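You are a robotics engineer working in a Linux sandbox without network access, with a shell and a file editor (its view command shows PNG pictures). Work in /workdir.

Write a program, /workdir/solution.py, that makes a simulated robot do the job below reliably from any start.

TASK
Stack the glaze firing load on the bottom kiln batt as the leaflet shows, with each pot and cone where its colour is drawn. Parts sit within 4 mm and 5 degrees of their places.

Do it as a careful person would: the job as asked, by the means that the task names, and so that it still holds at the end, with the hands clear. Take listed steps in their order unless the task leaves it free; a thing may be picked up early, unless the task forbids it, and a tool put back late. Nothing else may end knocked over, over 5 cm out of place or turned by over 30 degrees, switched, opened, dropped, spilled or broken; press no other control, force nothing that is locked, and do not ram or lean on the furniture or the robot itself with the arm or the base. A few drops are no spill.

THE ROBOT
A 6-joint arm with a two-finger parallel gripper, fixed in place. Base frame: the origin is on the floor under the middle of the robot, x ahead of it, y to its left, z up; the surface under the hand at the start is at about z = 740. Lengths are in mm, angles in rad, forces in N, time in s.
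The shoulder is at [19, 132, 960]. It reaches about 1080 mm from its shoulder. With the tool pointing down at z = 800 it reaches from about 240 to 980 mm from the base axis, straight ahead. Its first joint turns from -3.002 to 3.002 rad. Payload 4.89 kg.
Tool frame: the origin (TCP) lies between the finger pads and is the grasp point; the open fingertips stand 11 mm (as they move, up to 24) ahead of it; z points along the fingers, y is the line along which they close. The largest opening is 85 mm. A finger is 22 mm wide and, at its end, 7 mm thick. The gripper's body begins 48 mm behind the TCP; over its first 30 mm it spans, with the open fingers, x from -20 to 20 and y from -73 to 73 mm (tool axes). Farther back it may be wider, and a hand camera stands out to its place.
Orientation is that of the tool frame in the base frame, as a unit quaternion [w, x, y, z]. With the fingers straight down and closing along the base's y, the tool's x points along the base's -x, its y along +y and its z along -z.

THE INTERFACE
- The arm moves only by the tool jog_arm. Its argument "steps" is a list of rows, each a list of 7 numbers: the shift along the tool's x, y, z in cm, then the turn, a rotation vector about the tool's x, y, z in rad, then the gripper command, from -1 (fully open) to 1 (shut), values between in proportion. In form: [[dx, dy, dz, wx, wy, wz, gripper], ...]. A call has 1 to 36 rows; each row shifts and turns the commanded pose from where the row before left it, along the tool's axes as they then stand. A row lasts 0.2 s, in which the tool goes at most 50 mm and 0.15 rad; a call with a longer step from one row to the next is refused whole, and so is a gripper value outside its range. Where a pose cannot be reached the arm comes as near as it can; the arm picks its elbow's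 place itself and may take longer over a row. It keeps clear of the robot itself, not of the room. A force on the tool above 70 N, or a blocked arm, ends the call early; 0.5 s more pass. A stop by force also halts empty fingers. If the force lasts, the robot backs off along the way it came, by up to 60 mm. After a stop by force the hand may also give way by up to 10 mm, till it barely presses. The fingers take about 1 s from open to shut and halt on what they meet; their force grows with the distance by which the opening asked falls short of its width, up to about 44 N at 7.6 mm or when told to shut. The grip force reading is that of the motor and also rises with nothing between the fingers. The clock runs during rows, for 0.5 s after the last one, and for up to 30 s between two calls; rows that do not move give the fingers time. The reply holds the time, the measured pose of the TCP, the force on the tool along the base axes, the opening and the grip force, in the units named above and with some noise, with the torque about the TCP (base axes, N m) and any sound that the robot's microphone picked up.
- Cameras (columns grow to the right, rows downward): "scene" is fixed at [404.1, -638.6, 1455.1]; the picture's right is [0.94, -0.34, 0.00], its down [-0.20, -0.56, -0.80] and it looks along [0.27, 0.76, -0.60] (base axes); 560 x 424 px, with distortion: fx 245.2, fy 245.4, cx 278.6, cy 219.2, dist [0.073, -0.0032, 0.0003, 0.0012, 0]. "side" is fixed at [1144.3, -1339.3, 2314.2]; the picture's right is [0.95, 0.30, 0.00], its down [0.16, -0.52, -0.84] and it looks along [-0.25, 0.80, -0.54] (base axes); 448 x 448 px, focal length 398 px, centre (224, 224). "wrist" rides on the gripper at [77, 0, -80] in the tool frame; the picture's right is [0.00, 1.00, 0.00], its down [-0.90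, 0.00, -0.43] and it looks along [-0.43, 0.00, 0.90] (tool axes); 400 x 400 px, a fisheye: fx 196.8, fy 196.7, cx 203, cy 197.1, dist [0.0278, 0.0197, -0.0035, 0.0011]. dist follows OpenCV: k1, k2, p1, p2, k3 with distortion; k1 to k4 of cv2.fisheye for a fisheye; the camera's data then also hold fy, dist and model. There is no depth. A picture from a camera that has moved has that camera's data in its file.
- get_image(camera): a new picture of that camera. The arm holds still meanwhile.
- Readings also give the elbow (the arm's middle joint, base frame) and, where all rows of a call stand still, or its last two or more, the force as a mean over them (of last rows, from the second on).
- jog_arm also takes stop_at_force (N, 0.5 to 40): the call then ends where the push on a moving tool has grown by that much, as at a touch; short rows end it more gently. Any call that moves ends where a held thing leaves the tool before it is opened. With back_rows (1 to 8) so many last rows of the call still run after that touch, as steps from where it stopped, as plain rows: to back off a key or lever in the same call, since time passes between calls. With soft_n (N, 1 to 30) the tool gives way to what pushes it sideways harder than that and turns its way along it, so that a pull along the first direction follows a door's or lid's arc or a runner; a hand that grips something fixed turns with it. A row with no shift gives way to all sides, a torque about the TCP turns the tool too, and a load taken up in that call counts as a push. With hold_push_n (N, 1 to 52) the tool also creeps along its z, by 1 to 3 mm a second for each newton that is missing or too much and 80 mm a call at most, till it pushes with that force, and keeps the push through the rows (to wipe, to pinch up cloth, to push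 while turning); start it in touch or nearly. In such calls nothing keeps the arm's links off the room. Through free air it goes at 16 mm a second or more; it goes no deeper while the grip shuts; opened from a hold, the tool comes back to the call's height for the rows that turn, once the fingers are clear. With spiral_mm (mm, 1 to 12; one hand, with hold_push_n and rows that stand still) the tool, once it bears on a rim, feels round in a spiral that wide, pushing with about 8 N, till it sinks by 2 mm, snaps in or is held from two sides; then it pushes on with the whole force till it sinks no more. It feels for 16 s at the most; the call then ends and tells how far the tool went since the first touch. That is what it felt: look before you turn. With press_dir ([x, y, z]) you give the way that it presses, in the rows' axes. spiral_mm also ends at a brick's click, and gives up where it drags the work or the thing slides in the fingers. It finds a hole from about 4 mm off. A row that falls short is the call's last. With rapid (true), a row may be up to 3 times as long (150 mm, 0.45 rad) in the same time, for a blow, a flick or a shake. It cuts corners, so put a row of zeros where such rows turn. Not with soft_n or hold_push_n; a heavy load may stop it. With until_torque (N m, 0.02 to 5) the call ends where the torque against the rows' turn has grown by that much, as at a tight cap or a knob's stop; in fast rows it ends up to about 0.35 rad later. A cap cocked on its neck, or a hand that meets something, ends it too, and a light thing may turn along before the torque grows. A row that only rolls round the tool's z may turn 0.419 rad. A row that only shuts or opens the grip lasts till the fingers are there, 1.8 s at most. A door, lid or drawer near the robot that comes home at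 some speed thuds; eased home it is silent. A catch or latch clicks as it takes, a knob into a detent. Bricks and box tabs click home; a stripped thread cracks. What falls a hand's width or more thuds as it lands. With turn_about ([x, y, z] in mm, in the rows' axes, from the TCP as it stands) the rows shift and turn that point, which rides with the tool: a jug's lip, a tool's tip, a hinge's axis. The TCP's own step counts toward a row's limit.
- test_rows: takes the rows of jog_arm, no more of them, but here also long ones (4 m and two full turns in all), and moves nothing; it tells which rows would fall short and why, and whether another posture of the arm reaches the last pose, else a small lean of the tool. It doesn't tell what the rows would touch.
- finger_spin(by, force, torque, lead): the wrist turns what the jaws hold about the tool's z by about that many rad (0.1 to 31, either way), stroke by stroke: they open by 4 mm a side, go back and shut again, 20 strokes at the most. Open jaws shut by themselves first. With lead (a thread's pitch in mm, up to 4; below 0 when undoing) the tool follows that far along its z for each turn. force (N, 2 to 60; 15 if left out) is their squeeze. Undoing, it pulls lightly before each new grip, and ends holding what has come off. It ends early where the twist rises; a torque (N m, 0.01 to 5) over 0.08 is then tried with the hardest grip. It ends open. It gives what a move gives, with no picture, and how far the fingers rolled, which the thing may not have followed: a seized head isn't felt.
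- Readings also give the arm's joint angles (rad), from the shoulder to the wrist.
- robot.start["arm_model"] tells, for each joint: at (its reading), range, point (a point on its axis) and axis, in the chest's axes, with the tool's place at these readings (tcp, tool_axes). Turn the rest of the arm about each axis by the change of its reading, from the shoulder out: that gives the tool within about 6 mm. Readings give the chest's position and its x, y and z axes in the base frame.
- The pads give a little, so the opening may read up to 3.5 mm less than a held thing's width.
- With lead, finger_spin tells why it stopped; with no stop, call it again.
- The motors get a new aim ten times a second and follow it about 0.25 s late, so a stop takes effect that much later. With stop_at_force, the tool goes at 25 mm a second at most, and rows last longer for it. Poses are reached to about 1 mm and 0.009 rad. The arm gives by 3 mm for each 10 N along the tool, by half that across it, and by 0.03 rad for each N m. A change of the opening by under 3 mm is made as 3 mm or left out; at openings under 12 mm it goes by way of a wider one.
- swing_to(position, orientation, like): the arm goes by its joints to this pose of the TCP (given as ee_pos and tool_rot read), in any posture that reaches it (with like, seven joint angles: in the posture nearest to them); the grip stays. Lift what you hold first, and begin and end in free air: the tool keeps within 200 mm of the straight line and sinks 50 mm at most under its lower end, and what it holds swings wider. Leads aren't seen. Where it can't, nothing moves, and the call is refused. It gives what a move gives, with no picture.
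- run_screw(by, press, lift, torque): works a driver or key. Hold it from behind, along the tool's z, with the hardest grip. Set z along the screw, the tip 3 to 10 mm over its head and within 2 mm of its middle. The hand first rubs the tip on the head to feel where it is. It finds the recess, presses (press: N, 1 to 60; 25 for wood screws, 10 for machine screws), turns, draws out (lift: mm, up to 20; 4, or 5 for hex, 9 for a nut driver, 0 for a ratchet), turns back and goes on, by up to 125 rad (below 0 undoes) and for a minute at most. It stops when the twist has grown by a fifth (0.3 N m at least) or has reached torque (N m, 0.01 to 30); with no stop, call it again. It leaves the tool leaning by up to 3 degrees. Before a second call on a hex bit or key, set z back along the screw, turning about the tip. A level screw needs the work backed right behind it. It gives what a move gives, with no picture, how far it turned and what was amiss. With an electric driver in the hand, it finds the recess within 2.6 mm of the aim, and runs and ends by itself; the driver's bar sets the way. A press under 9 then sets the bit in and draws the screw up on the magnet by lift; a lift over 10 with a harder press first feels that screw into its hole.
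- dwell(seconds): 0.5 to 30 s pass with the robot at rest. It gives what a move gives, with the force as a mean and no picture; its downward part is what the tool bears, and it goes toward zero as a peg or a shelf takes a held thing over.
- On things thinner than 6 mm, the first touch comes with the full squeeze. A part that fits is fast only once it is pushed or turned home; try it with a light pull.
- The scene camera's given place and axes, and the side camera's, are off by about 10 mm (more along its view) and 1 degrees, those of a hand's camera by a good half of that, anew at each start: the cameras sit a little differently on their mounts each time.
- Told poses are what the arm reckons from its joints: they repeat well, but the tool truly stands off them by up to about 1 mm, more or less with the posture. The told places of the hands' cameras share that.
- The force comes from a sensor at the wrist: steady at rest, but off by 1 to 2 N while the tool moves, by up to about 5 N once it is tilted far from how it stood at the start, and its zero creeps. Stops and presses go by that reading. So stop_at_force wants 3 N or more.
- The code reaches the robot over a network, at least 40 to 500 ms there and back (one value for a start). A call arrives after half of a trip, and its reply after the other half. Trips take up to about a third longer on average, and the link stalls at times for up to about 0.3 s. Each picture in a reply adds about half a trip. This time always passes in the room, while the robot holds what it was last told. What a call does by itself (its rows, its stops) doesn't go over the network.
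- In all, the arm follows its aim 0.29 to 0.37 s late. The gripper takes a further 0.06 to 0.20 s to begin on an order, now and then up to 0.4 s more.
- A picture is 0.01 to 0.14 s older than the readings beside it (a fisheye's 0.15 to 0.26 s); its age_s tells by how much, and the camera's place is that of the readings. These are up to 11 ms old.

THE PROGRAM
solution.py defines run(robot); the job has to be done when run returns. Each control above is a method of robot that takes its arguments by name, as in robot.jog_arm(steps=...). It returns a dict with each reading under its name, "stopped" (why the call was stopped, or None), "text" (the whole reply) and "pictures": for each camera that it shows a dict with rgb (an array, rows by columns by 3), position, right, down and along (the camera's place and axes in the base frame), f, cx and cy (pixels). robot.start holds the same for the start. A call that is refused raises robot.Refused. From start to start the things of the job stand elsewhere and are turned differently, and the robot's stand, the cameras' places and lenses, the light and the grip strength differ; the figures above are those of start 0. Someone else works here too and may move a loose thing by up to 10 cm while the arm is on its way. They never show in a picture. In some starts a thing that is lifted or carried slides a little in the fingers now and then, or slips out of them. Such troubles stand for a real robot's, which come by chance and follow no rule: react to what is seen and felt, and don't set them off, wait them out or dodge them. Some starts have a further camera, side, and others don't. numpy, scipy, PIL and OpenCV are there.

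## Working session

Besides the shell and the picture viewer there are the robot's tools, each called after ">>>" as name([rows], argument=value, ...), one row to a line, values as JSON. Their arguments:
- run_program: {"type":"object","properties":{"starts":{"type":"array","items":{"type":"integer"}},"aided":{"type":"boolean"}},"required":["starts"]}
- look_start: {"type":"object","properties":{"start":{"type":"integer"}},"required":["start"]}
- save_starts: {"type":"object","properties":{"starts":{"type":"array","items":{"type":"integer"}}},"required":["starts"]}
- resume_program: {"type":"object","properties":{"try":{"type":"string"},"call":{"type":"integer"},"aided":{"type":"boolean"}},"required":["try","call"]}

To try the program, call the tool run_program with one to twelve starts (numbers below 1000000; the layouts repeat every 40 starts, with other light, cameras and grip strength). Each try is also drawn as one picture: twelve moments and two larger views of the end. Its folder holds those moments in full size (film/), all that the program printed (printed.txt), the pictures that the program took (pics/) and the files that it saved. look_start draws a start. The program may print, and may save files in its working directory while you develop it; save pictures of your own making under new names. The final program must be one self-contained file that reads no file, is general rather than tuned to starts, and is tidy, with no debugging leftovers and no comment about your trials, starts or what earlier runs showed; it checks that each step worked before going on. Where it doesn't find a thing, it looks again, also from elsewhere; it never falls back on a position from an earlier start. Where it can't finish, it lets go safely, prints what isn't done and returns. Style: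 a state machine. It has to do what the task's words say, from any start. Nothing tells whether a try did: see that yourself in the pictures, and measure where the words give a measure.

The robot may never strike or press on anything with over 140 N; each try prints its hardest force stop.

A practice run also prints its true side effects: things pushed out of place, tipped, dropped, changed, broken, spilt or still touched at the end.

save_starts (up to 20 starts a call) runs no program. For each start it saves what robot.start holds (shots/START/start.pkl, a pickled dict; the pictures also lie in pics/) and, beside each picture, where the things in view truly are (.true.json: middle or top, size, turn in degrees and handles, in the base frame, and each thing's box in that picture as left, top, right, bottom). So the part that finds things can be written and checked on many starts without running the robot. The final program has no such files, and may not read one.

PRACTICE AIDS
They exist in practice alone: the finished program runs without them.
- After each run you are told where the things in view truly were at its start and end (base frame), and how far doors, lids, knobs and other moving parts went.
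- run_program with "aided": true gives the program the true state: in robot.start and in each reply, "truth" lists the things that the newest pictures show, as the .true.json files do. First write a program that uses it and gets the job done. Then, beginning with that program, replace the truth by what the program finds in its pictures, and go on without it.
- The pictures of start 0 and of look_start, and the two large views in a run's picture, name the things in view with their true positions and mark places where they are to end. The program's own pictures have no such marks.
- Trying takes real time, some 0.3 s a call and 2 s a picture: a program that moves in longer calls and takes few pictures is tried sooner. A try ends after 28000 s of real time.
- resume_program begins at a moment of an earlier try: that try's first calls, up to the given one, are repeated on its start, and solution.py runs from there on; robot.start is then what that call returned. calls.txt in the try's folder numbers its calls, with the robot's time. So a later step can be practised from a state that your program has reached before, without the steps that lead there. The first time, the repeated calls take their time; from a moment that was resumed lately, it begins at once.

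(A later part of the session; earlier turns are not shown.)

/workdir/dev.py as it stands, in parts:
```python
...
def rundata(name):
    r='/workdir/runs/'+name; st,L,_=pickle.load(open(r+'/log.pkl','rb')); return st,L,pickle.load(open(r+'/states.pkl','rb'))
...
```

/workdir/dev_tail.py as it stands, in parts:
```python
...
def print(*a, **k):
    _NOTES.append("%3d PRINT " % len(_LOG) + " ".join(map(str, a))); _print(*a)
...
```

>>> run_program(starts=[1146,1186,1141,1138,1128,1156,1155,1131], aided=true)

```text
start 1146: the program ran to its end; ended at 766 s after 295 calls; force stops 0; side effects: none; picture: runs/021_start1146/film.png
truly, at the start (base frame, mm): bottom kiln batt middle [870.0, 76.0, 750.0], turned 160.0 degrees; kiln prop middle [551.0, -340.0, 776.0], turned -35.0 degrees; round setter middle [992.0, -333.0, 754.0], turned -77.0 degrees; kiln prop middle [730.0, -226.0, 785.0], turned -170.0 degrees; round setter middle [864.0, -123.0, 754.0], turned -17.0 degrees; kiln prop middle [716.0, -77.0, 776.0], turned 114.0 degrees; round setter middle [965.0, -197.0, 754.0], turned 4.0 degrees; blue thumb pot middle [796.0, -235.0, 771.0], turned 27.0 degrees; yellow thumb pot middle [801.0, -333.0, 771.0], turned 92.0 degrees; teal thumb pot middle [912.0, -316.0, 771.0], turned 44.0 degrees; pink thumb pot middle [879.0, -242.0, 771.0], turned 92.0 degrees; green thumb pot middle [780.0, -162.0, 771.0], turned 119.0 degrees; perforated shelf middle [770.0, 333.0, 773.0], turned 92.0 degrees; cone holder middle [960.0, 425.0, 757.0], turned 106.0 degrees; red firing cone middle [885.0, 398.0, 779.0], turned 92.0 degrees; white firing cone middle [890.0, 278.0, 779.0], turned 92.0 degrees
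truly, at the end (base frame, mm): bottom kiln batt middle [870.0, 76.0, 750.0], turned 160.0 degrees; kiln prop middle [972.0, 102.0, 788.0], turned -2.0 degrees; round setter middle [881.0, 109.0, 757.0], turned -1.0 degrees; kiln prop middle [806.0, 160.0, 788.0], turned -133.0 degrees; round setter middle [914.0, 25.0, 757.0], turned -14.0 degrees; kiln prop middle [850.0, 21.0, 788.0], turned 97.0 degrees; round setter middle [801.0, 67.0, 757.0], turned 18.0 degrees; blue thumb pot middle [916.0, 26.0, 779.0], turned 55.0 degrees; yellow thumb pot middle [881.0, 111.0, 779.0], turned 125.0 degrees; teal thumb pot middle [802.0, 66.0, 779.0], turned 72.0 degrees; pink thumb pot middle [920.0, 21.0, 848.0], turned 107.0 degrees; green thumb pot middle [794.0, 64.0, 848.0], turned 137.0 degrees; perforated shelf middle [869.0, 77.0, 822.0], turned 161.0 degrees; cone holder middle [919.0, 276.0, 761.0], turned 93.0 degrees; red firing cone middle [885.0, 397.0, 779.0], turned 92.0 degrees; white firing cone middle [890.0, 277.0, 779.0], turned 92.0 degrees
pick: stopped in row 1: the held thing left the tool; the commanded pose is now the measured one
choose: there is no grip for step 7: terracotta holder at [0.0, -48.0] on the shelf
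choose: there is no grip for step 7: terracotta holder at [0.0, -48.0] on the shelf
choose: there is no grip for step 7: terracotta holder at [0.0, -48.0] on the shelf
choose: there is no grip for step 7: terracotta holder at [0.0, -48.0] on the shelf
Not done: step 7: terracotta holder at [0.0, -48.0] on the shelf
Not done: step 8: red cone at [-36.0, 0.0] on the holder
Not done: step 8: white cone at [0.0, 0.0] on the holder
Not done: step 8: grey cone at [36.0, 0.0] on the holder
calls 295 real 1320 cpu 132

start 1186: the program ran to its end; ended at 937 s after 367 calls; force stops 0; side effects: none; picture: runs/021_start1186/film.png
truly, at the start (base frame, mm): bottom kiln batt middle [870.0, 76.0, 750.0], turned 160.0 degrees; kiln prop middle [551.0, -340.0, 776.0], turned -35.0 degrees; round setter middle [992.0, -333.0, 754.0], turned -77.0 degrees; kiln prop middle [730.0, -226.0, 785.0], turned -170.0 degrees; round setter middle [864.0, -123.0, 754.0], turned -17.0 degrees; kiln prop middle [716.0, -77.0, 776.0], turned 114.0 degrees; round setter middle [965.0, -197.0, 754.0], turned 4.0 degrees; blue thumb pot middle [796.0, -235.0, 771.0], turned 27.0 degrees; yellow thumb pot middle [801.0, -333.0, 771.0], turned 92.0 degrees; teal thumb pot middle [912.0, -316.0, 771.0], turned 44.0 degrees; pink thumb pot middle [879.0, -242.0, 771.0], turned 92.0 degrees; green thumb pot middle [780.0, -162.0, 771.0], turned 119.0 degrees; perforated shelf middle [770.0, 333.0, 773.0], turned 92.0 degrees; cone holder middle [960.0, 425.0, 757.0], turned 106.0 degrees; red firing cone middle [885.0, 398.0, 779.0], turned 92.0 degrees; white firing cone middle [890.0, 278.0, 779.0], turned 92.0 degrees
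truly, at the end (base frame, mm): bottom kiln batt middle [870.0, 76.0, 750.0], turned 160.0 degrees; kiln prop middle [972.0, 101.0, 788.0], turned 2.0 degrees; round setter middle [881.0, 109.0, 757.0], turned -2.0 degrees; kiln prop middle [806.0, 160.0, 788.0], turned -138.0 degrees; round setter middle [915.0, 25.0, 757.0], turned -8.0 degrees; kiln prop middle [850.0, 21.0, 788.0], turned 116.0 degrees; round setter middle [801.0, 66.0, 757.0], turned 20.0 degrees; blue thumb pot middle [915.0, 25.0, 779.0], turned 46.0 degrees; yellow thumb pot middle [881.0, 109.0, 779.0], turned 122.0 degrees; teal thumb pot middle [801.0, 66.0, 779.0], turned 73.0 degrees; pink thumb pot middle [919.0, 19.0, 848.0], turned 106.0 degrees; green thumb pot middle [794.0, 64.0, 848.0], turned 136.0 degrees; perforated shelf middle [868.0, 75.0, 822.0], turned 161.0 degrees; cone holder middle [885.0, 121.0, 834.0], turned -19.0 degrees; red firing cone middle [920.0, 108.0, 860.0], turned 40.0 degrees; white firing cone middle [886.0, 120.0, 860.0], turned 41.0 degrees
pick: the hand didn't get down to the pot freely
The load is stacked.
calls 367 real 1607 cpu 149

start 1141: the program ran to its end; ended at 949 s after 413 calls; force stops 0; side effects: none; picture: runs/021_start1141/film.png
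truly, at the start (base frame, mm): bottom kiln batt middle [806.0, 135.0, 750.0], turned 180.0 degrees; kiln prop middle [558.0, -215.0, 776.0], turned -131.0 degrees; round setter middle [917.0, -244.0, 754.0], turned -127.0 degrees; kiln prop middle [474.0, -96.0, 776.0], turned 156.0 degrees; round setter middle [924.0, -141.0, 754.0], turned -76.0 degrees; kiln prop middle [655.0, 227.0, 776.0], turned -143.0 degrees; round setter middle [809.0, -3.0, 752.0], turned 8.0 degrees; blue thumb pot middle [728.0, -24.0, 771.0], turned -6.0 degrees; yellow thumb pot middle [729.0, -224.0, 771.0], turned 88.0 degrees; teal thumb pot middle [810.0, -226.0, 771.0], turned 88.0 degrees; pink thumb pot middle [842.0, -137.0, 771.0], turned 156.0 degrees; green thumb pot middle [729.0, -144.0, 771.0], turned -126.0 degrees; perforated shelf middle [724.0, 421.0, 773.0], turned 100.0 degrees; cone holder middle [939.0, 509.0, 757.0], turned -76.0 degrees; red firing cone middle [828.0, 501.0, 779.0], turned 100.0 degrees; white firing cone middle [850.0, 383.0, 779.0], turned 100.0 degrees
truly, at the end (base frame, mm): bottom kiln batt middle [806.0, 135.0, 750.0], turned 180.0 degrees; kiln prop middle [894.0, 192.0, 788.0], turned -84.0 degrees; round setter middle [805.0, 171.0, 757.0], turned -106.0 degrees; kiln prop middle [805.0, 77.0, 788.0], turned 172.0 degrees; round setter middle [745.0, 104.0, 757.0], turned -62.0 degrees; kiln prop middle [718.0, 194.0, 788.0], turned -143.0 degrees; round setter middle [865.0, 103.0, 757.0], turned 10.0 degrees; blue thumb pot middle [866.0, 103.0, 779.0], turned 6.0 degrees; yellow thumb pot middle [806.0, 172.0, 779.0], turned 117.0 degrees; teal thumb pot middle [746.0, 104.0, 779.0], turned 112.0 degrees; pink thumb pot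 middle [870.0, 99.0, 848.0], turned 170.0 degrees; green thumb pot middle [739.0, 100.0, 848.0], turned -104.0 degrees; perforated shelf middle [806.0, 136.0, 822.0], turned 180.0 degrees; cone holder middle [806.0, 183.0, 834.0], turned -180.0 degrees; red firing cone middle [839.0, 182.0, 860.0], turned -65.0 degrees; white firing cone middle [808.0, 182.0, 860.0], turned 57.0 degrees
The load is stacked.
calls 413 real 1730 cpu 132

start 1138: the program ran to its end; ended at 810 s after 315 calls; force stops 0; side effects: none; picture: runs/021_start1138/film.png
truly, at the start (base frame, mm): bottom kiln batt middle [529.0, 624.0, 750.0], turned -135.0 degrees; kiln prop middle [728.0, 257.0, 785.0], turned -119.0 degrees; round setter middle [898.0, 492.0, 754.0], turned 49.0 degrees; kiln prop middle [695.0, 315.0, 785.0], turned -80.0 degrees; round setter middle [786.0, 614.0, 754.0], turned -91.0 degrees; kiln prop middle [534.0, 446.0, 776.0], turned -91.0 degrees; round setter middle [795.0, 437.0, 754.0], turned 99.0 degrees; blue thumb pot middle [719.0, 518.0, 771.0], turned 135.0 degrees; yellow thumb pot middle [777.0, 319.0, 771.0], turned 135.0 degrees; teal thumb pot middle [715.0, 395.0, 771.0], turned -86.0 degrees; pink thumb pot middle [860.0, 373.0, 771.0], turned -19.0 degrees; green thumb pot middle [641.0, 474.0, 771.0], turned 65.0 degrees; perforated shelf middle [316.0, 749.0, 773.0], turned 137.0 degrees; cone holder middle [440.0, 948.0, 757.0], turned 16.0 degrees; red firing cone middle [352.0, 875.0, 779.0], turned 137.0 degrees; white firing cone middle [440.0, 793.0, 779.0], turned 137.0 degrees
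truly, at the end (base frame, mm): bottom kiln batt middle [529.0, 624.0, 750.0], turned -135.0 degrees; kiln prop middle [551.0, 727.0, 788.0], turned -88.0 degrees; round setter middle [504.0, 649.0, 757.0], turned 127.0 degrees; kiln prop middle [426.0, 603.0, 788.0], turned -41.0 degrees; round setter middle [594.0, 643.0, 757.0], turned -90.0 degrees; kiln prop middle [570.0, 583.0, 788.0], turned -64.0 degrees; round setter middle [509.0, 559.0, 757.0], turned 119.0 degrees; blue thumb pot middle [595.0, 643.0, 779.0], turned 150.0 degrees; yellow thumb pot middle [504.0, 649.0, 779.0], turned 160.0 degrees; teal thumb pot middle [510.0, 558.0, 779.0], turned -62.0 degrees; pink thumb pot middle [602.0, 644.0, 848.0], turned 7.0 degrees; green thumb pot middle [508.0, 552.0, 848.0], turned 71.0 degrees; perforated shelf middle [530.0, 623.0, 822.0], turned -135.0 degrees; cone holder middle [496.0, 657.0, 834.0], turned 44.0 degrees; red firing cone middle [524.0, 682.0, 860.0], turned 105.0 degrees; white firing cone middle [499.0, 657.0, 860.0], turned 104.0 degrees
The load is stacked.
calls 315 real 1433 cpu 115

start 1128: the program ran to its end; ended at 683 s after 267 calls; force stops 0; side effects: none; picture: runs/021_start1128/film.png
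truly, at the start (base frame, mm): bottom kiln batt middle [841.0, 116.0, 750.0], turned 3.0 degrees; kiln prop middle [598.0, -283.0, 776.0], turned 40.0 degrees; round setter middle [955.0, -268.0, 754.0], turned 90.0 degrees; kiln prop middle [685.0, -162.0, 785.0], turned 7.0 degrees; round setter middle [955.0, -180.0, 754.0], turned 90.0 degrees; kiln prop middle [682.0, -98.0, 785.0], turned 64.0 degrees; round setter middle [952.0, -52.0, 754.0], turned 18.0 degrees; blue thumb pot middle [870.0, -82.0, 771.0], turned -53.0 degrees; yellow thumb pot middle [793.0, -268.0, 771.0], turned 90.0 degrees; teal thumb pot middle [874.0, -268.0, 771.0], turned 90.0 degrees; pink thumb pot middle [874.0, -180.0, 771.0], turned 90.0 degrees; green thumb pot middle [775.0, -158.0, 771.0], turned 86.0 degrees; perforated shelf middle [769.0, 428.0, 773.0], turned 87.0 degrees; cone holder middle [996.0, 427.0, 757.0], turned -163.0 degrees; red firing cone middle [890.0, 482.0, 779.0], turned 87.0 degrees; white firing cone middle [883.0, 363.0, 779.0], turned 87.0 degrees
truly, at the end (base frame, mm): bottom kiln batt middle [841.0, 116.0, 750.0], turned 3.0 degrees; kiln prop middle [932.0, 62.0, 788.0], turned 76.0 degrees; round setter middle [781.0, 145.0, 757.0], turned 143.0 degrees; kiln prop middle [839.0, 174.0, 788.0], turned 46.0 degrees; round setter middle [900.0, 151.0, 757.0], turned 104.0 degrees; kiln prop middle [757.0, 54.0, 788.0], turned 76.0 degrees; round setter middle [844.0, 80.0, 757.0], turned 19.0 degrees; blue thumb pot middle [782.0, 144.0, 779.0], turned -39.0 degrees; yellow thumb pot middle [844.0, 80.0, 779.0], turned 114.0 degrees; teal thumb pot middle [900.0, 151.0, 779.0], turned 124.0 degrees; pink thumb pot middle [775.0, 148.0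, 848.0], turned 118.0 degrees; green thumb pot middle [906.0, 154.0, 848.0], turned 116.0 degrees; perforated shelf middle [843.0, 116.0, 822.0], turned 3.0 degrees; cone holder middle [996.0, 427.0, 757.0], turned -163.0 degrees; red firing cone middle [890.0, 482.0, 779.0], turned 87.0 degrees; white firing cone middle [883.0, 363.0, 779.0], turned 87.0 degrees
choose: there is no grip for step 7: terracotta holder at [0.0, -48.0] on the shelf
choose: there is no grip for step 7: terracotta holder at [0.0, -48.0] on the shelf
choose: there is no grip for step 7: terracotta holder at [0.0, -48.0] on the shelf
choose: there is no grip for step 7: terracotta holder at [0.0, -48.0] on the shelf
Not done: step 7: terracotta holder at [0.0, -48.0] on the shelf
Not done: step 8: red cone at [-36.0, 0.0] on the holder
Not done: step 8: white cone at [0.0, 0.0] on the holder
Not done: step 8: grey cone at [36.0, 0.0] on the holder
calls 267 real 1190 cpu 117

start 1156: the program ran to its end; ended at 804 s after 335 calls; force stops 0; side effects: none; picture: runs/021_start1156/film.png
truly, at the start (base frame, mm): bottom kiln batt middle [776.0, 98.0, 750.0], turned -90.0 degrees; kiln prop middle [541.0, -293.0, 776.0], turned 85.0 degrees; round setter middle [985.0, -256.0, 754.0], turned 34.0 degrees; kiln prop middle [613.0, -145.0, 776.0], turned 48.0 degrees; round setter middle [955.0, -180.0, 754.0], turned 90.0 degrees; kiln prop middle [712.0, -92.0, 785.0], turned 90.0 degrees; round setter middle [970.0, -62.0, 754.0], turned 36.0 degrees; blue thumb pot middle [863.0, -72.0, 771.0], turned -82.0 degrees; yellow thumb pot middle [782.0, -195.0, 771.0], turned 129.0 degrees; teal thumb pot middle [861.0, -253.0, 771.0], turned 66.0 degrees;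 pink thumb pot middle [874.0, -180.0, 771.0], turned 90.0 degrees; green thumb pot middle [793.0, -92.0, 771.0], turned 90.0 degrees; perforated shelf middle [783.0, 377.0, 773.0], turned 92.0 degrees; cone holder middle [984.0, 310.0, 757.0], turned -59.0 degrees; red firing cone middle [898.0, 440.0, 779.0], turned 92.0 degrees; white firing cone middle [902.0, 320.0, 779.0], turned 92.0 degrees
truly, at the end (base frame, mm): bottom kiln batt middle [776.0, 98.0, 750.0], turned -90.0 degrees; kiln prop middle [719.0, 186.0, 788.0], turned 139.0 degrees; round setter middle [808.0, 157.0, 757.0], turned 85.0 degrees; kiln prop middle [835.0, 98.0, 788.0], turned 79.0 degrees; round setter middle [741.0, 97.0, 757.0], turned 137.0 degrees; kiln prop middle [719.0, 10.0, 788.0], turned 101.0 degrees; round setter middle [809.0, 37.0, 757.0], turned 39.0 degrees; blue thumb pot middle [810.0, 158.0, 779.0], turned -67.0 degrees; yellow thumb pot middle [742.0, 98.0, 779.0], turned 144.0 degrees; teal thumb pot middle [810.0, 38.0, 779.0], turned 97.0 degrees; pink thumb pot middle [812.0, 163.0, 848.0], turned 112.0 degrees; green thumb pot middle [813.0, 31.0, 848.0], turned 104.0 degrees; perforated shelf middle [778.0, 98.0, 822.0], turned -90.0 degrees; cone holder middle [729.0, 96.0, 834.0], turned -90.0 degrees; red firing cone middle [731.0, 134.0, 860.0], turned 151.0 degrees; white firing cone middle [731.0, 95.0, 860.0], turned 33.0 degrees
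The load is stacked.
calls 335 real 1433 cpu 115

start 1155: the program ran to its end; ended at 733 s after 310 calls; force stops 0; side effects: none; picture: runs/021_start1155/film.png
truly, at the start (base frame, mm): bottom kiln batt middle [857.0, 118.0, 750.0], turned 129.0 degrees; kiln prop middle [654.0, -283.0, 785.0], turned 173.0 degrees; round setter middle [924.0, -302.0, 754.0], turned -32.0 degrees; kiln prop middle [581.0, -263.0, 776.0], turned 151.0 degrees; round setter middle [953.0, -192.0, 754.0], turned -145.0 degrees; kiln prop middle [658.0, 41.0, 776.0], turned -142.0 degrees; round setter middle [905.0, -92.0, 754.0], turned 90.0 degrees; blue thumb pot middle [820.0, -105.0, 771.0], turned 49.0 degrees; yellow thumb pot middle [743.0, -224.0, 771.0], turned -132.0 degrees; teal thumb pot middle [737.0, -302.0, 771.0], turned 40.0 degrees; pink thumb pot middle [824.0, -180.0, 771.0], turned 90.0 degrees; green thumb pot middle [824.0, -255.0, 771.0], turned -23.0 degrees; perforated shelf middle [748.0, 397.0, 773.0], turned 90.0 degrees; cone holder middle [933.0, 355.0, 757.0], turned -56.0 degrees; red firing cone middle [865.0, 456.0, 779.0], turned 90.0 degrees; white firing cone middle [865.0, 336.0, 779.0], turned 90.0 degrees
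truly, at the end (base frame, mm): bottom kiln batt middle [857.0, 118.0, 750.0], turned 129.0 degrees; kiln prop middle [957.0, 86.0, 788.0], turned -148.0 degrees; round setter middle [794.0, 143.0, 757.0], turned -8.0 degrees; kiln prop middle [846.0, 222.0, 788.0], turned -158.0 degrees; round setter middle [884.0, 139.0, 757.0], turned -124.0 degrees; kiln prop middle [812.0, 80.0, 788.0], turned -119.0 degrees; round setter middle [870.0, 51.0, 757.0], turned 102.0 degrees; blue thumb pot middle [870.0, 51.0, 779.0], turned 64.0 degrees; yellow thumb pot middle [886.0, 141.0, 779.0], turned -95.0 degrees; teal thumb pot middle [794.0, 142.0, 779.0], turned 79.0 degrees; pink thumb pot middle [870.0, 44.0, 848.0], turned 111.0 degrees; green thumb pot middle [787.0, 146.0, 848.0], turned 8.0 degrees; perforated shelf middle [856.0, 117.0, 822.0], turned 129.0 degrees; cone holder middle [893.0, 148.0, 834.0], turned -50.0 degrees; red firing cone middle [916.0, 119.0, 860.0], turned 10.0 degrees; white firing cone middle [894.0, 150.0, 860.0], turned 129.0 degrees
The load is stacked.
calls 310 real 1300 cpu 106

start 1131: the program ran to its end; ended at 840 s after 364 calls; force stops 0; side effects: none; picture: runs/021_start1131/film.png
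truly, at the start (base frame, mm): bottom kiln batt middle [859.0, 102.0, 750.0], turned -96.0 degrees; kiln prop middle [519.0, -301.0, 776.0], turned 80.0 degrees; round setter middle [909.0, -260.0, 754.0], turned 137.0 degrees; kiln prop middle [690.0, -174.0, 785.0], turned 36.0 degrees; round setter middle [941.0, -171.0, 754.0], turned 3.0 degrees; kiln prop middle [643.0, 174.0, 776.0], turned -44.0 degrees; round setter middle [907.0, -90.0, 754.0], turned 87.0 degrees; blue thumb pot middle [815.0, -101.0, 771.0], turned 136.0 degrees; yellow thumb pot middle [737.0, -258.0, 771.0], turned 87.0 degrees; teal thumb pot middle [818.0, -262.0, 771.0], turned 87.0 degrees; pink thumb pot middle [822.0, -174.0, 771.0], turned 87.0 degrees; green thumb pot middle [732.0, -109.0, 771.0], turned -55.0 degrees; perforated shelf middle [702.0, 373.0, 773.0], turned 91.0 degrees; cone holder middle [919.0, 446.0, 757.0], turned -63.0 degrees; red firing cone middle [817.0, 436.0, 779.0], turned 91.0 degrees; white firing cone middle [820.0, 316.0, 779.0], turned 91.0 degrees
truly, at the end (base frame, mm): bottom kiln batt middle [859.0, 102.0, 750.0], turned -96.0 degrees; kiln prop middle [917.0, 96.0, 788.0], turned 113.0 degrees; round setter middle [898.0, 158.0, 757.0], turned 163.0 degrees; kiln prop middle [792.0, 21.0, 788.0], turned 53.0 degrees; round setter middle [824.0, 106.0, 757.0], turned 20.0 degrees; kiln prop middle [811.0, 196.0, 788.0], turned -44.0 degrees; round setter middle [884.0, 39.0, 757.0], turned 90.0 degrees; blue thumb pot middle [897.0, 158.0, 779.0], turned 159.0 degrees; yellow thumb pot middle [824.0, 107.0, 779.0], turned 119.0 degrees; teal thumb pot middle [885.0, 39.0, 779.0], turned 116.0 degrees; pink thumb pot middle [903.0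, 164.0, 848.0], turned 117.0 degrees; green thumb pot middle [888.0, 32.0, 848.0], turned -33.0 degrees; perforated shelf middle [860.0, 102.0, 822.0], turned -97.0 degrees; cone holder middle [813.0, 107.0, 834.0], turned -96.0 degrees; red firing cone middle [818.0, 141.0, 860.0], turned 24.0 degrees; white firing cone middle [813.0, 106.0, 860.0], turned 25.0 degrees
pick: the fingers shut to 39 mm on the pot
The load is stacked.
calls 364 real 1492 cpu 120
```

```bash
cd /workdir && export OMP_NUM_THREADS=1 OPENBLAS_NUM_THREADS=1 && python t_end.py runs/021_* ; grep -n "look ahead" runs/021_start1146/notes.txt | head -3; awk '/look ahead/{f=1} f' runs/021_start1146/notes.txt | cut -c1-260 | grep -v "recheck\|candidates\|== \(CARRY\|PLACE\|RELEASE\|CHECK\)" | head -70
```

```text
runs/021_start1128 15 worst (423.6, 'red') dz 81 turn (36, 'white') tilt 0
runs/021_start1131 15 worst (2.1, 'red') dz 0 turn (1, 'white') tilt 0
runs/021_start1138 15 worst (2.4, 'red') dz 0 turn (1, 'white') tilt 0
runs/021_start1141 15 worst (2.0, 'pink') dz 0 turn (5, 'red') tilt 0
runs/021_start1146 15 worst (290.6, 'red') dz 81 turn (67, 'holder') tilt 17
runs/021_start1155 15 worst (2.5, 'teal') dz 0 turn (1, 'red') tilt 0
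runs/021_start1156 15 worst (2.7, 'red') dz 0 turn (3, 'white') tilt 0
runs/021_start1186 15 worst (2.2, 'shelf') dz 0 turn (1, 'white') tilt 0
209:197  850 look ahead inf
223:210  922 look ahead inf
238:223 1016 look ahead 3.26
197  850 look ahead inf
197  854 plan aside holder inf None
197  859 plan drag 22.79 ([-36.00 0.00 11.00] <963.4 386.4 785.9 y37.6 t142.8> [0.20 1.23 0.82 2.65 1.30 2.77] <946.7 361.8 749.0 y93.2 t0.0>)
197  859 == LOCATE
199  880 locate [0.07 -0.62 -0.00] 0.77 0.89 158 (0.88 0.99)
199  880 == DRAG
202  893 hooked <-0.9 0.3 1.3 y0.0 t0.3> [0.26 -0.21 -1.63] [-0.70 0.00 1.90]
203  900 dragged False [-19.64 -66.21 -2.63] [-0.40 1.70 2.10]
204  903 == SEEK
210  922 == CHOOSE
210  922 look ahead inf
210  929 plan aside holder 8.18 (2.00 None 0 7.00 -0.42 3.14 True 66.72 [0.17 1.23 0.68 2.20 1.26 2.35] <618.8 340.8 740.0 y-176.8 t0.0>)
210  943 plan drag 11.21 ([-36.00 0.00 11.00] <948.5 325.8 786.6 y171.5 t154.2> [0.25 1.19 0.79 2.40 1.74 0.37] <923.6 279.6 749.0 y83.4 t0.0>)
210  943 == LOCATE
212  963 locate [0.67 0.79 -0.00] 0.82 0.93 205 (0.93 0.99 0.97 0.94)
212  963 == DRAG
215  974 hooked <0.9 -0.6 1.4 y0.1 t0.3> [-0.33 -0.55 -1.67] [-0.60 -0.30 2.70]
216  985 dragged False [-32.33 -85.25 -1.97] [0.30 1.60 4.60]
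217  989 == SEEK
223 1014 found terracotta holder <916.4 278.0 749.0 y94.1 t0.0> 0.64 576 True
223 1015 == CHOOSE
223 1016 look ahead 3.26
223 1020 plan step 6: green pot at [66.0, 36.0] on the shelf <778.8 -161.3 749.0 y117.3 t0.0> 0.59 (39 12 0.00 7.00 0.00 [-0.40 0.79 1.38 2.17 1.57 1.48])
223 1020 == LOCATE
225 1032 locate [0.26 -0.11 0.00] 0.59 0.96 108 (0.99 0.97)
225 1032 == PICK
228 1042 gripped <0.5 0.1 -0.4 y-0.4 t0.4> [-1.30 -0.30 0.50] 45.50 23.20
232 1056 in hand True [-0.11 0.16 -0.01] -0.09 0.60 87 45.50
232 1056 track shelf <-0.3 0.4 0.0 y0.0 t0.0> 0.86 392
233 1064 touch True [0.16 -0.36 2.09] [-0.20 -0.10 1.30]
236 1070 track shelf <-0.2 0.0 0.0 y0.0 t0.0> 0.87 419
236 1070 check <0.8 0.1 0.0 y-30.2 t0.0> 0.65 109
236 1070 == CHOOSE
236 1072 plan step 6: pink pot at [-66.0, 36.0] on the shelf <877.8 -241.8 749.0 y101.9 t0.0> 0.70 (39 12 0.00 7.00 0.14 [-0.46 0.99 1.03 2.15 1.52 -0.40])
236 1072 == LOCATE
238 1080 locate [0.49 -0.06 -0.00] 0.71 0.95 116 (0.99)
238 1080 == PICK
241 1089 gripped <0.2 0.3 -0.1 y0.3 t0.3> [-0.30 -0.50 0.60] 45.50 30.30
245 1103 in hand True [-0.57 0.12 0.02] 0.06 0.65 90 45.50
245 1104 track shelf <0.6 -0.5 0.0 y-0.1 t0.0> 0.71 403
246 1112 touch True [0.53 0.28 1.13] [-0.90 -0.20 1.20]
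249 1119 track shelf <0.1 0.0 0.0 y0.0 t0.0> 0.76 442
249 1119 check <0.1 -0.5 0.0 y-43.4 t0.0> 0.70 115
249 1119 == CHOOSE
249 1120 plan step 7: terracotta holder at [0.0, -48.0] on the shelf <916.4 278.0 749.0 y94.1 t0.0> 3.25 (2.00 None 32 7.00 -0.14 3.14 [0.09 1.20 0.62 1.82 1.43 1.59])
249 1120 == LOCATE
251 1128 locate [0.65 0.17 -0.00] 0.71 0.85 160 (0.98 0.96 0.96 0.85)
251 1128 == PICK
254 1141 gripped <0.6 -0.6 -2.3 y0.5 t0.4> [-1.60 -0.70 4.00] 28.40 38.00
256 PRINT pick: stopped in row 1: the held thing left the tool; the commanded pose is now the measured one
256 1146 == RECOVER
258 1149 == SEEK
264 1169 found terracotta holder <915.2 276.4 752.8 y92.8 t15.4> 0.61 640 False
264 1169 == CHOOSE
264 1169 plan step 7: terracotta holder at [0.0, -48.0] on the shelf <915.2 276.4 752.8 y92.8 t15.4> inf None
264 1179 plan aside holder inf None
264 PRINT choose: there is no grip for step 7: terracotta holder at [0.0, -48.0] on the shelf
264 1179 == RECOVER
264 1179 == SEEK
270 1206 found terracotta holder <915.4 276.3 752.2 y92.7 t15.4> 0.60 625 False
270 1206 == CHOOSE
270 1206 plan step 7: terracotta holder at [0.0, -48.0] on the shelf <915.4 276.3 752.2 y92.7 t15.4> inf None
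270 1212 plan aside holder inf None
270 PRINT choose: there is no grip for step 7: terracotta holder at [0.0, -48.0] on the shelf
270 1212 == RECOVER
270 1212 == SEEK
276 1236 found terracotta holder <915.5 276.4 752.4 y92.7 t15.2> 0.61 636 False
276 1236 == CHOOSE
276 1237 plan step 7: terracotta holder at [0.0, -48.0] on the shelf <915.5 276.4 752.4 y92.7 t15.2> inf None
276 1243 plan aside holder inf None
```

```bash
cd /workdir && awk '/look ahead/{f=1} f' runs/021_start1128/notes.txt | cut -c1-260 | grep -v "recheck\|candidates\|== \(CARRY\|PLACE\|RELEASE\|CHECK\)" | head -40; grep "holder" runs/021_start1128/notes.txt | head -8 | cut -c1-200; grep "boards" runs/021_start1128/notes.txt runs/020_start1088/notes.txt
```

```text
210  930 look ahead inf
210  930 plan aside holder inf None
210  930 plan drag inf None
210  932 plan step 6: green pot at [66.0, 36.0] on the shelf <775.6 -156.9 749.0 y107.7 t0.0> 0.68 (39 12 0.00 7.00 0.14 [-0.42 0.73 1.53 2.39 1.51 -0.46])
210  932 == LOCATE
212  941 locate [0.06 0.04 0.00] 0.61 0.94 117 (0.98 0.98)
212  941 == PICK
215  952 gripped <0.1 0.1 -0.4 y0.1 t0.2> [-0.20 -0.90 0.90] 45.50 25.70
219  973 in hand True [-0.12 0.01 0.02] -0.24 0.54 91 45.50
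219  974 track shelf <0.2 -0.3 0.0 y-0.1 t0.0> 0.70 380
220  984 touch True [-0.23 0.37 0.64] [-0.40 -0.20 2.20]
223  997 track shelf <-0.1 0.1 0.0 y-0.0 t0.0> 0.75 378
223  997 check <0.6 0.5 -0.0 y135.5 t0.0> 0.62 117
223  997 == CHOOSE
223  999 plan step 6: pink pot at [-66.0, 36.0] on the shelf <874.9 -178.6 749.0 y65.9 t0.0> 0.60 (39 12 0.00 7.00 0.00 [-0.38 1.01 0.94 1.95 1.57 -0.22])
223  999 == LOCATE
225 1005 locate [0.29 -0.11 -0.00] 0.59 0.98 113 (0.98)
225 1005 == PICK
228 1013 gripped <0.4 -0.1 0.4 y-0.1 t0.3> [0.10 -0.10 3.60] 45.20 25.20
232 1027 in hand True [0.31 0.07 -0.00] 0.37 0.58 87 45.20
232 1027 track shelf <-0.1 -0.2 0.0 y-0.0 t0.0> 0.68 291
233 1037 touch True [0.71 -0.09 0.55] [0.10 -0.20 1.80]
236 1046 track shelf <0.5 -0.1 0.0 y0.0 t0.0> 0.64 365
236 1046 check <1.0 0.3 0.0 y88.9 t0.0> 0.53 112
236 1046 == CHOOSE
236 1046 plan step 7: terracotta holder at [0.0, -48.0] on the shelf <995.7 428.3 749.0 y-162.7 t0.0> inf None
236 1050 plan aside holder inf None
236 1051 plan drag inf None
236 PRINT choose: there is no grip for step 7: terracotta holder at [0.0, -48.0] on the shelf
236 1051 == RECOVER
236 1051 == SEEK
242 1076 found grey cone <884.3 423.7 749.0 y89.0 t0.0> 0.34 211 True
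242 1076 == CHOOSE
242 1076 plan step 7: terracotta holder at [0.0, -48.0] on the shelf <995.9 428.3 749.0 y-162.9 t0.0> inf None
242 1080 plan aside holder inf None
242 1080 plan drag inf None
242 PRINT choose: there is no grip for step 7: terracotta holder at [0.0, -48.0] on the shelf
242 1080 == RECOVER
242 1080 == SEEK
248 1105 == CHOOSE
 45  198 found terracotta holder <995.7 428.5 749.0 y-163.0 t0.0> 0.64 1009 True
 45  198 candidates terracotta holder (<995.8 429.0 748.7 y-162.8 t1.3> 0.68 0.96) (<996.2 428.6 764.7 y-162.8 t178.2> 0.65 0.95) (<997.2 426.0 752.9 y-162.6 t95.1> 0.32 0.77) (<1004.3 431.1 742.0 y-1
173  769 recheck terracotta holder <995.3 428.1 749.8 y-162.8 t0.6> 0.53 728 0.51
210  930 plan aside holder inf None
236 1046 plan step 7: terracotta holder at [0.0, -48.0] on the shelf <995.7 428.3 749.0 y-162.7 t0.0> inf None
236 1050 plan aside holder inf None
236 PRINT choose: there is no grip for step 7: terracotta holder at [0.0, -48.0] on the shelf
242 1075 recheck terracotta holder <995.9 428.3 749.2 y-162.9 t0.3> 0.67 657 0.67
runs/021_start1128/notes.txt: 45  161 boards (<840.9 -178.4 740.0 y89.9 t0.0> 0.47) (<845.1 425.9 740.0 y87.1 t0.0> 0.54)
runs/020_start1088/notes.txt: 45  204 boards (<838.6 -178.4 740.0 y90.0 t0.0> 0.54) (<842.9 425.9 740.0 y87.1 t0.0> 0.59)
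```

```bash
cd /workdir && cat snaps.py; sed -n 1,200p src/c_parts.py; sed -n 95,172p src/a_geo.py
```

```text
import sys,pickle,cv2,numpy as np,glob
r=glob.glob('/workdir/runs/'+sys.argv[1])[0]
_,L,S=pickle.load(open(r+'/log.pkl','rb'))
S={n:b for n,b in S}
crop=None; n=3; names=[]
for a in sys.argv[2:]:
    if a.startswith('c'): crop=list(map(int,a[1:].split(',')))
    elif a.startswith('n'): n=int(a[1:])
    else: names.append(int(a))
ims=[]
for k in names:
    if 's%03d'%k in S: im=cv2.imdecode(S['s%03d'%k],1)
    else: im=cv2.resize(np.asarray(L[k-1][2]['pictures']['wrist']['rgb'])[:,:,::-1].astype(np.uint8),None,fx=2,fy=2,interpolation=cv2.INTER_CUBIC)
    if crop: im=im[2*crop[1]:2*crop[3],2*crop[0]:2*crop[2]].copy()
    cv2.putText(im,str(k),(5,20),0,.7,(255,255,0),2); ims.append(im)
while len(ims)%n: ims.append(ims[0]*0)
cv2.imwrite('v/a.png',np.vstack([np.hstack(ims[i:i+n]) for i in range(0,len(ims),n)]))
from b_shape import *
# ---------------------------------------------------------------- the parts
# Each part's frame lies in the middle of its underside; y points to the back of the drawings.

BOARD_Z = TABLE_Z + 9.0
BATT_THICK, SHELF_THICK, HOLDER_THICK = 12.0, 8.0, 16.0
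PROP_HEIGHT, SETTER_FLOOR, HOLDER_FLOOR, CONE_SIDE = 65.5, 5.0, 4.0, 15.76
SETTER_SPOTS = [(-60.0, 32.0), (0.0, -36.0), (60.0, 32.0)]
STUD_SPOTS = [(0.0, 58.0), (-88.0, -58.0), (88.0, -58.0)]
SHELF_POT_SPOTS = [(-66.0, 36.0), (66.0, 36.0)]
FINGER_HOLES = [(-27.0, 0.0), (27.0, 0.0)]
HOLDER_SPOT = (0.0, -48.0)
CONE_SPOTS = [(-36.0, 0.0), (0.0, 0.0), (36.0, 0.0)]

BOARD = Shape([box(-124, 124, -159, 159, 0, BOARD_Z - TABLE_Z)], spacing=10.0)
BATTENS = Shape([box(x - 5, x + 5, -70, 70, -20, 0) for x in (-70, 70)], spacing=4.0)
RACK = Shape([box(-76, 76, -14, 14, 0, 11)], spacing=4.0)
BATT = Shape([box(-110, 110, -80, 80, 0, BATT_THICK)],
             [(ring(30.75, BATT_THICK, spot, 48), PRINT, FLAT) for spot in SETTER_SPOTS], 5.0)
SHELF = Shape([box(-105, 105, -75, 75, 0, SHELF_THICK)],
              [(ring(20.75, SHELF_THICK, spot), PRINT, FLAT) for spot in SHELF_POT_SPOTS]
              + [(rectangle(-55.7, 55.7, -65.7, -30.3, SHELF_THICK), PRINT, FLAT)]
              + [(ring(15.5, SHELF_THICK, spot), CREASE, FLAT) for spot in FINGER_HOLES]
              + [(ring(6.5, SHELF_THICK, spot, 20), CREASE, FLAT) for spot in STUD_SPOTS], 4.0)
SETTER = Shape([turned((25.4, 0), (25.6, 10.8))],
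               [(ring(21.4, 10.3), CREASE, NEAR_SIDE), (ring(19.55, 6.8), PRINT, INNER_WALL)])
POT = Shape([turned((15.4, 0), (21.5, 35.5)), turned((23, 34), (23, 43.3))], [(ring(20, 44.2), CREASE, FLAT)])
STEM = Shape([turned((13, 0), (13, PROP_HEIGHT))])
SPIGOT = Shape([turned((5.5, PROP_HEIGHT - 1), (5.4, 70.5), (3.8, 73), count=18)])
PROP = Shape(STEM.pieces + SPIGOT.pieces, [(ring(7, 0, count=18), CREASE, FLAT)])
HOLDER = Shape([box(-52, 52, -14, 14, 0, HOLDER_THICK)],
               [(ring(9.7, HOLDER_THICK, spot, 24), CREASE, FLAT) for spot in CONE_SPOTS])
CONE = Shape([turned((9.1, 0), (9.1, 26), (3.8, 58), count=3, phase=-np.pi / 2)], spacing=2.0)

# For the parts that bear others in hollows: what goes in, and where it stands.
HOLLOWS = {HOLDER: (CONE, [(*spot, HOLDER_FLOOR) for spot in CONE_SPOTS]), SETTER: (POT, [(0, 0, SETTER_FLOOR)])}

# The leaflet's frame lies in the middle of its lower edge, with y up the page and z out of it.
LEAFLET_SLOPE = np.radians(60.0)
LEAFLET = Shape([box(-210, 210, 0, 302, -2, 0),
                 [(x, y, z) for x in (-208, 208) for y, z in ((3, -3), (200, -3), (72, -130))],
                 [(x, y, z) for x in (-210, 210) for y, z in ((0, -3), (2, -2), (97, -170), (99, -169))]],
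                [(rectangle(x0, x1, y0, y1, 0), PRINT, FLAT) for x0, x1, y0, y1 in (
                    (-201, 201, 8.3, 270.5), (-201, 201, 95.5, 183.5), (-100.5, 100.5, 95.5, 270.5),
                    (0, 201, 8.3, 270.5))], 8.0)

# To the leaflet's right, this job's stretch of the bench ends and another's things stand. The arm keeps out of there.
FENCE = Shape([box(580, 700, -130, 380, 0, 265)], spacing=12.0)


class Rest:
    """A way for a part to lie.

    The headings differ in bulk and are searched for; the turns, added to them, only show in the edges.
    """

    def __init__(self, shape, turn, headings, turns):
        self.R, self.middle = rot(turn), shape.middle
        self.lift = -(shape.corners @ self.R[2]).min()
        self.headings, self.turns = headings, turns

    def pose(self, yaw, floor=0.0):
        """The part's pose with its middle over the origin."""
        R = rot_z(yaw) @ self.R
        return Pose(R, [*(-R @ self.middle)[:2], floor + self.lift])

    def like(self, pose, floor):
        """The pose of this sort that is most like the given one."""
        axis = 0 if abs(self.R[2, 2]) > 0.9 else 2
        yaw = np.arctan2(*pose.R[1::-1, axis]) - np.arctan2(*self.R[1::-1, axis])
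        return self.pose(yaw, floor).shifted(pose.to_world(self.middle) * LEVEL_PART)


class Kind:
    """A sort of part: its shape, the ways it may lie (the proper one first) and its symmetry about z."""

    def __init__(self, name, shape, period, rests):
        self.name, self.shape, self.period = name, shape, period
        self.rests = [Rest(shape, *rest) for rest in rests]


ONE_WAY, BOTH_WAYS, HALF_TURN, FULL_TURN = [0.0], [0.0, np.pi], np.arange(12) * np.pi / 12, np.arange(36) * np.pi / 18
UPRIGHT, ON_SIDE, OVERTURNED, ROUND = (0, 0, 0), (np.pi / 2, 0, 0), (np.pi, 0, 0), 0.0
BOARDS = Kind("board", BOARD, np.pi, [(UPRIGHT, FULL_TURN[:18], ONE_WAY)])
BATTS = Kind("batt", BATT, 2 * np.pi, [(UPRIGHT, FULL_TURN[:18], BOTH_WAYS)])
SHELVES = Kind("shelf", SHELF, 2 * np.pi, [(UPRIGHT, FULL_TURN[:18], BOTH_WAYS)])
SETTERS = Kind("setter", SETTER, ROUND, [(UPRIGHT, ONE_WAY, ONE_WAY), (OVERTURNED, ONE_WAY, ONE_WAY)])
POTS = Kind("pot", POT, ROUND, [(UPRIGHT, ONE_WAY, ONE_WAY), ((1.35, 0, 0), ONE_WAY, FULL_TURN[::6]),
                                (OVERTURNED, ONE_WAY, ONE_WAY)])
PROPS = Kind("prop", PROP, ROUND, [(UPRIGHT, ONE_WAY, ONE_WAY), (ON_SIDE, HALF_TURN, BOTH_WAYS)])
HOLDERS = Kind("holder", HOLDER, np.pi, [(UPRIGHT, HALF_TURN, ONE_WAY), (ON_SIDE, HALF_TURN, BOTH_WAYS),
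                                         (OVERTURNED, HALF_TURN, ONE_WAY)])
CONES = Kind("cone", CONE, 2 * np.pi / 3, [(UPRIGHT, ONE_WAY, HALF_TURN[:8:2]),
                                           ((-np.pi / 2, 0, 0), HALF_TURN, BOTH_WAYS)])


def apart(a, b):
    """The distance and the angle between two poses."""
    return float(np.linalg.norm(a.p - b.p)), float(np.arccos(np.clip((np.trace(a.R.T @ b.R) - 1) / 2, -1, 1)))


def straight(a, b):
    distance, angle = apart(a, b)
    count = int(max(distance / 20, angle / 0.08)) + 1
    return [between(a, b, (index + 1) / count) for index in range(count)]


def flat_pose(x, y, z, yaw=0.0):
    return Pose(rot_z(yaw), (x, y, z))


def tool_rotation(yaw, lean=0.0, lean_yaw=None):
    """Fingers down with the camera looking towards yaw; they lean towards lean_yaw."""
    towards = heading(yaw if lean_yaw is None else lean_yaw)
    return rot(np.cross(towards, UP) * lean) @ rot_z(yaw) @ np.diag([-1.0, 1.0, -1.0])


# ---------------------------------------------------------------- the arm

ARM_FOOT, STAND_RADIUS, STAND_TOP = np.array([60.0, 0.0, 960.0]), 255.0, 815.0
UPPER_ARM, FOREARM, WRIST_LINK, WRIST_TO_TCP = 425.0, 392.0, 100.0, 242.1
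UPPER_ARM_SIDE, FOREARM_SIDE, WRIST_SIDE = 138.0, 7.0, 134.0
LEAST_REACH, MOST_REACH = 320.0, 1130.0
JOINT_LOW = np.array([-2.9, -1.6, 0.22, -1.1, 0.3, -2.98])
JOINT_HIGH = np.array([2.9, 1.9, 2.7, 4.7, 2.84, 2.98])


def reach_of(point):
    return float(np.hypot(*(point - ARM_FOOT)[:2]))


def azimuth_of(point):
    return float(np.arctan2(*(point - ARM_FOOT)[1::-1]))


def joints_for(tool, leeway=0.0):
    """The six joint angles for a tool pose (elbow up), or None if out of reach."""
    z = tool.R[:, 2]
    wrist = tool.p - WRIST_TO_TCP * z - ARM_FOOT
    span = np.hypot(wrist[0], wrist[1])
    if span < WRIST_SIDE + 60:
        return None
    base = np.arctan2(wrist[1], wrist[0]) - np.arcsin(WRIST_SIDE / span)
    out, side = heading(base), heading(base + np.pi / 2)
    link = unit(np.cross(z, side))
    end = wrist - WRIST_LINK * link
    r, h = end @ out, end[2]
    cos_bend = (r * r + h * h - UPPER_ARM ** 2 - FOREARM ** 2) / (2 * UPPER_ARM * FOREARM)
    if abs(cos_bend) > 1:
        return None
    bend = np.arccos(cos_bend)
    lift = np.arctan2(r, h) - np.arctan2(FOREARM * np.sin(bend), UPPER_ARM + FOREARM * cos_bend)
    pitch = lift + bend + np.arctan2(link[2], link @ out)
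    across = np.cross(link, z)
    roll = np.arctan2(np.cross(across, tool.R[:, 1]) @ z, across @ tool.R[:, 1])
    q = np.array([base, lift, bend, wrap(pitch - 1.8) + 1.8, angle_between(side, z), roll])
    return q if np.all(q > JOINT_LOW - leeway) and np.all(q < JOINT_HIGH + leeway) else None


def arm_points(q):
    """Elbow and forearm's end in the arm's plane, its normal, the wrist's centre and the tool."""
    out, side = heading(q[0]), heading(q[0] + np.pi / 2)
    elbow = ARM_FOOT + UPPER_ARM * (np.sin(q[1]) * out + np.cos(q[1]) * UP)
    end = elbow + FOREARM * (np.sin(q[1] + q[2]) * out + np.cos(q[1] + q[2]) * UP)
    rise = q[3] - q[1] - q[2]
    link = np.cos(rise) * out + np.sin(rise) * UP
    wrist = end + WRIST_SIDE * side + WRIST_LINK * link
    z = np.cos(q[4]) * side + np.sin(q[4]) * np.cross(side, link)
    across = np.cross(link, z)
    y = np.cos(q[5]) * across + np.sin(q[5]) * np.cross(z, across)
    tool = Pose(np.column_stack([np.cross(y, z), y, z]), wrist + WRIST_TO_TCP * z)
    return elbow, end, side, wrist, tool
```

View /workdir/runs/021_start1146/film.png

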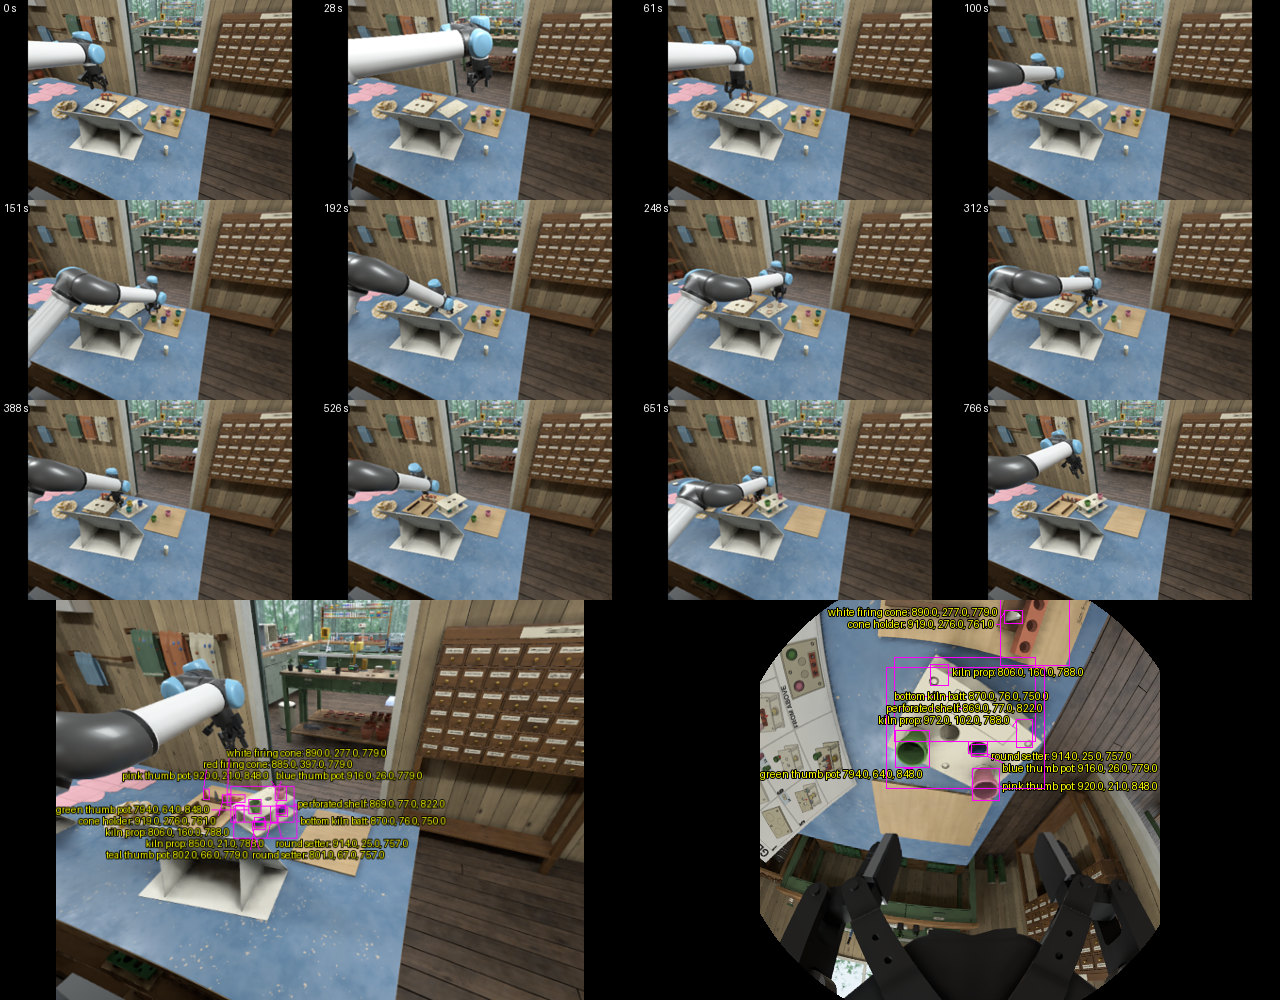

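```bash
cd /workdir && export OMP_NUM_THREADS=1 OPENBLAS_NUM_THREADS=1 && python - <<'E'
from dev import *
st,L,S=rundata('021_start1146')
for i in range(249,266):
    n,k,o=L[i-1]
    print(i,n,{a:(len(b) if a=='steps' else b) for a,b in k.items()},o.get('ee_pos'),o.get('width'),o.get('ft_force'),o.get('torque'),o.get('stopped'),[ (t['centre'],t['yaw'],t['tilt']) for t in o.get('truth',[]) if 'holder' in t['name']])
print(L[255][2]['text'][:900])
E
python snaps.py 021_start1146 219 221 223 251 260 262 264 n4
```

```text
249 get_image {'camera': 'wrist'} None None None None None [([918.0, 278.0, 757.0], 94.0, 0)]
250 jog_arm {'steps': 18} [918.1, 246.1, 845.5] 85.3 [-0.4, -0.3, 1.1] [0.03, -0.08, -0.02] None [([918.0, 278.0, 757.0], 94.0, 0)]
251 get_image {'camera': 'wrist'} None None None None None [([918.0, 278.0, 757.0], 94.0, 0)]
252 jog_arm {'steps': 4} [919.6, 244.8, 836.0] 42.3 [-0.1, 0.2, 1.2] [-0.03, -0.02, 0.01] None [([918.0, 278.0, 757.0], 94.0, 0)]
253 jog_arm {'steps': 13, 'stop_at_force': 6.0} [918.4, 246.1, 776.7] 42.3 [-1.3, -0.3, 2.3] [0.02, -0.02, -0.01] None [([918.0, 278.0, 757.0], 94.0, 0)]
254 jog_arm {'steps': 2} [918.8, 245.8, 778.5] 28.4 [-1.6, -0.7, 4.0] [-0.11, -0.06, -0.02] None [([917.0, 278.0, 757.0], 93.0, 0)]
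255 jog_arm {'steps': 5, 'stop_at_force': 20.0} [919.1, 245.5, 796.6] 26.1 [-0.9, -0.4, 0.6] [0.06, -0.12, -0.04] None [([919.0, 276.0, 761.0], 93.0, 17)]
256 jog_arm {'steps': 4} [918.8, 245.6, 798.8] 21.2 [-0.5, -0.3, 0.4] [0.05, -0.07, -0.03] stopped in row 1: the held thing left the tool; the commanded pose is now the measured one [([919.0, 276.0, 761.0], 93.0, 17)]
257 jog_arm {'steps': 2} [918.7, 245.6, 798.8] 42.0 [-0.5, -0.3, 0.6] [0.05, -0.06, -0.02] None [([919.0, 276.0, 761.0], 93.0, 17)]
258 jog_arm {'steps': 4} [919.1, 245.5, 846.4] 42.0 [-0.9, -0.5, 0.1] [0.08, -0.12, -0.04] None [([919.0, 276.0, 761.0], 93.0, 17)]
259 jog_arm {'steps': 8} [880.3, 266.0, 903.3] 85.3 [-0.4, -0.1, 0.7] [0.04, -0.03, -0.01] None [([919.0, 276.0, 761.0], 93.0, 17)]
260 get_image {'camera': 'wrist'} None None None None None [([919.0, 276.0, 761.0], 93.0, 17)]
261 jog_arm {'steps': 23} [854.9, 214.0, 890.9] 85.3 [-0.8, 0.0, 1.1] [0.02, -0.04, -0.01] None [([919.0, 276.0, 761.0], 93.0, 17)]
262 get_image {'camera': 'wrist'} None None None None None [([919.0, 276.0, 761.0], 93.0, 17)]
263 jog_arm {'steps': 19} [904.1, 215.2, 906.3] 85.3 [-0.9, 0.0, 0.7] [0.02, -0.07, -0.01] None [([919.0, 276.0, 761.0], 93.0, 17)]
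264 get_image {'camera': 'wrist'} None None None None None [([919.0, 276.0, 761.0], 93.0, 17)]
265 jog_arm {'steps': 6} [903.2, 245.2, 906.1] 85.3 [-0.5, -0.1, 1.1] [0.01, -0.03, -0.01] None [([919.0, 276.0, 761.0], 93.0, 17)]
clock: 653.6
ee_pos: [918.8, 245.6, 798.8]
tool_rot: [-0.052, 0.682, 0.728, 0.045]
ft_force: [-0.5, -0.3, 0.4]
torque: [0.05, -0.07, -0.03]
width: 21.2
finger_force: 0.1
joint angles: [0.091, 1.189, 0.0, 0.588, 1.775, 1.433, 1.595]
elbow: [451.9, 41.9, 1119.1]
joints allow a turn about the tool's z of: [1.396, -4.538]
chest position: [0.2, -0.1, 959.9]
chest axes: [[1.0, 0.0, 0.0], [0.0, 1.0, 0.0], [0.0, 0.0, 1.0]]
stopped in row 1: the held thing left the tool; the commanded pose is now the measured one
```

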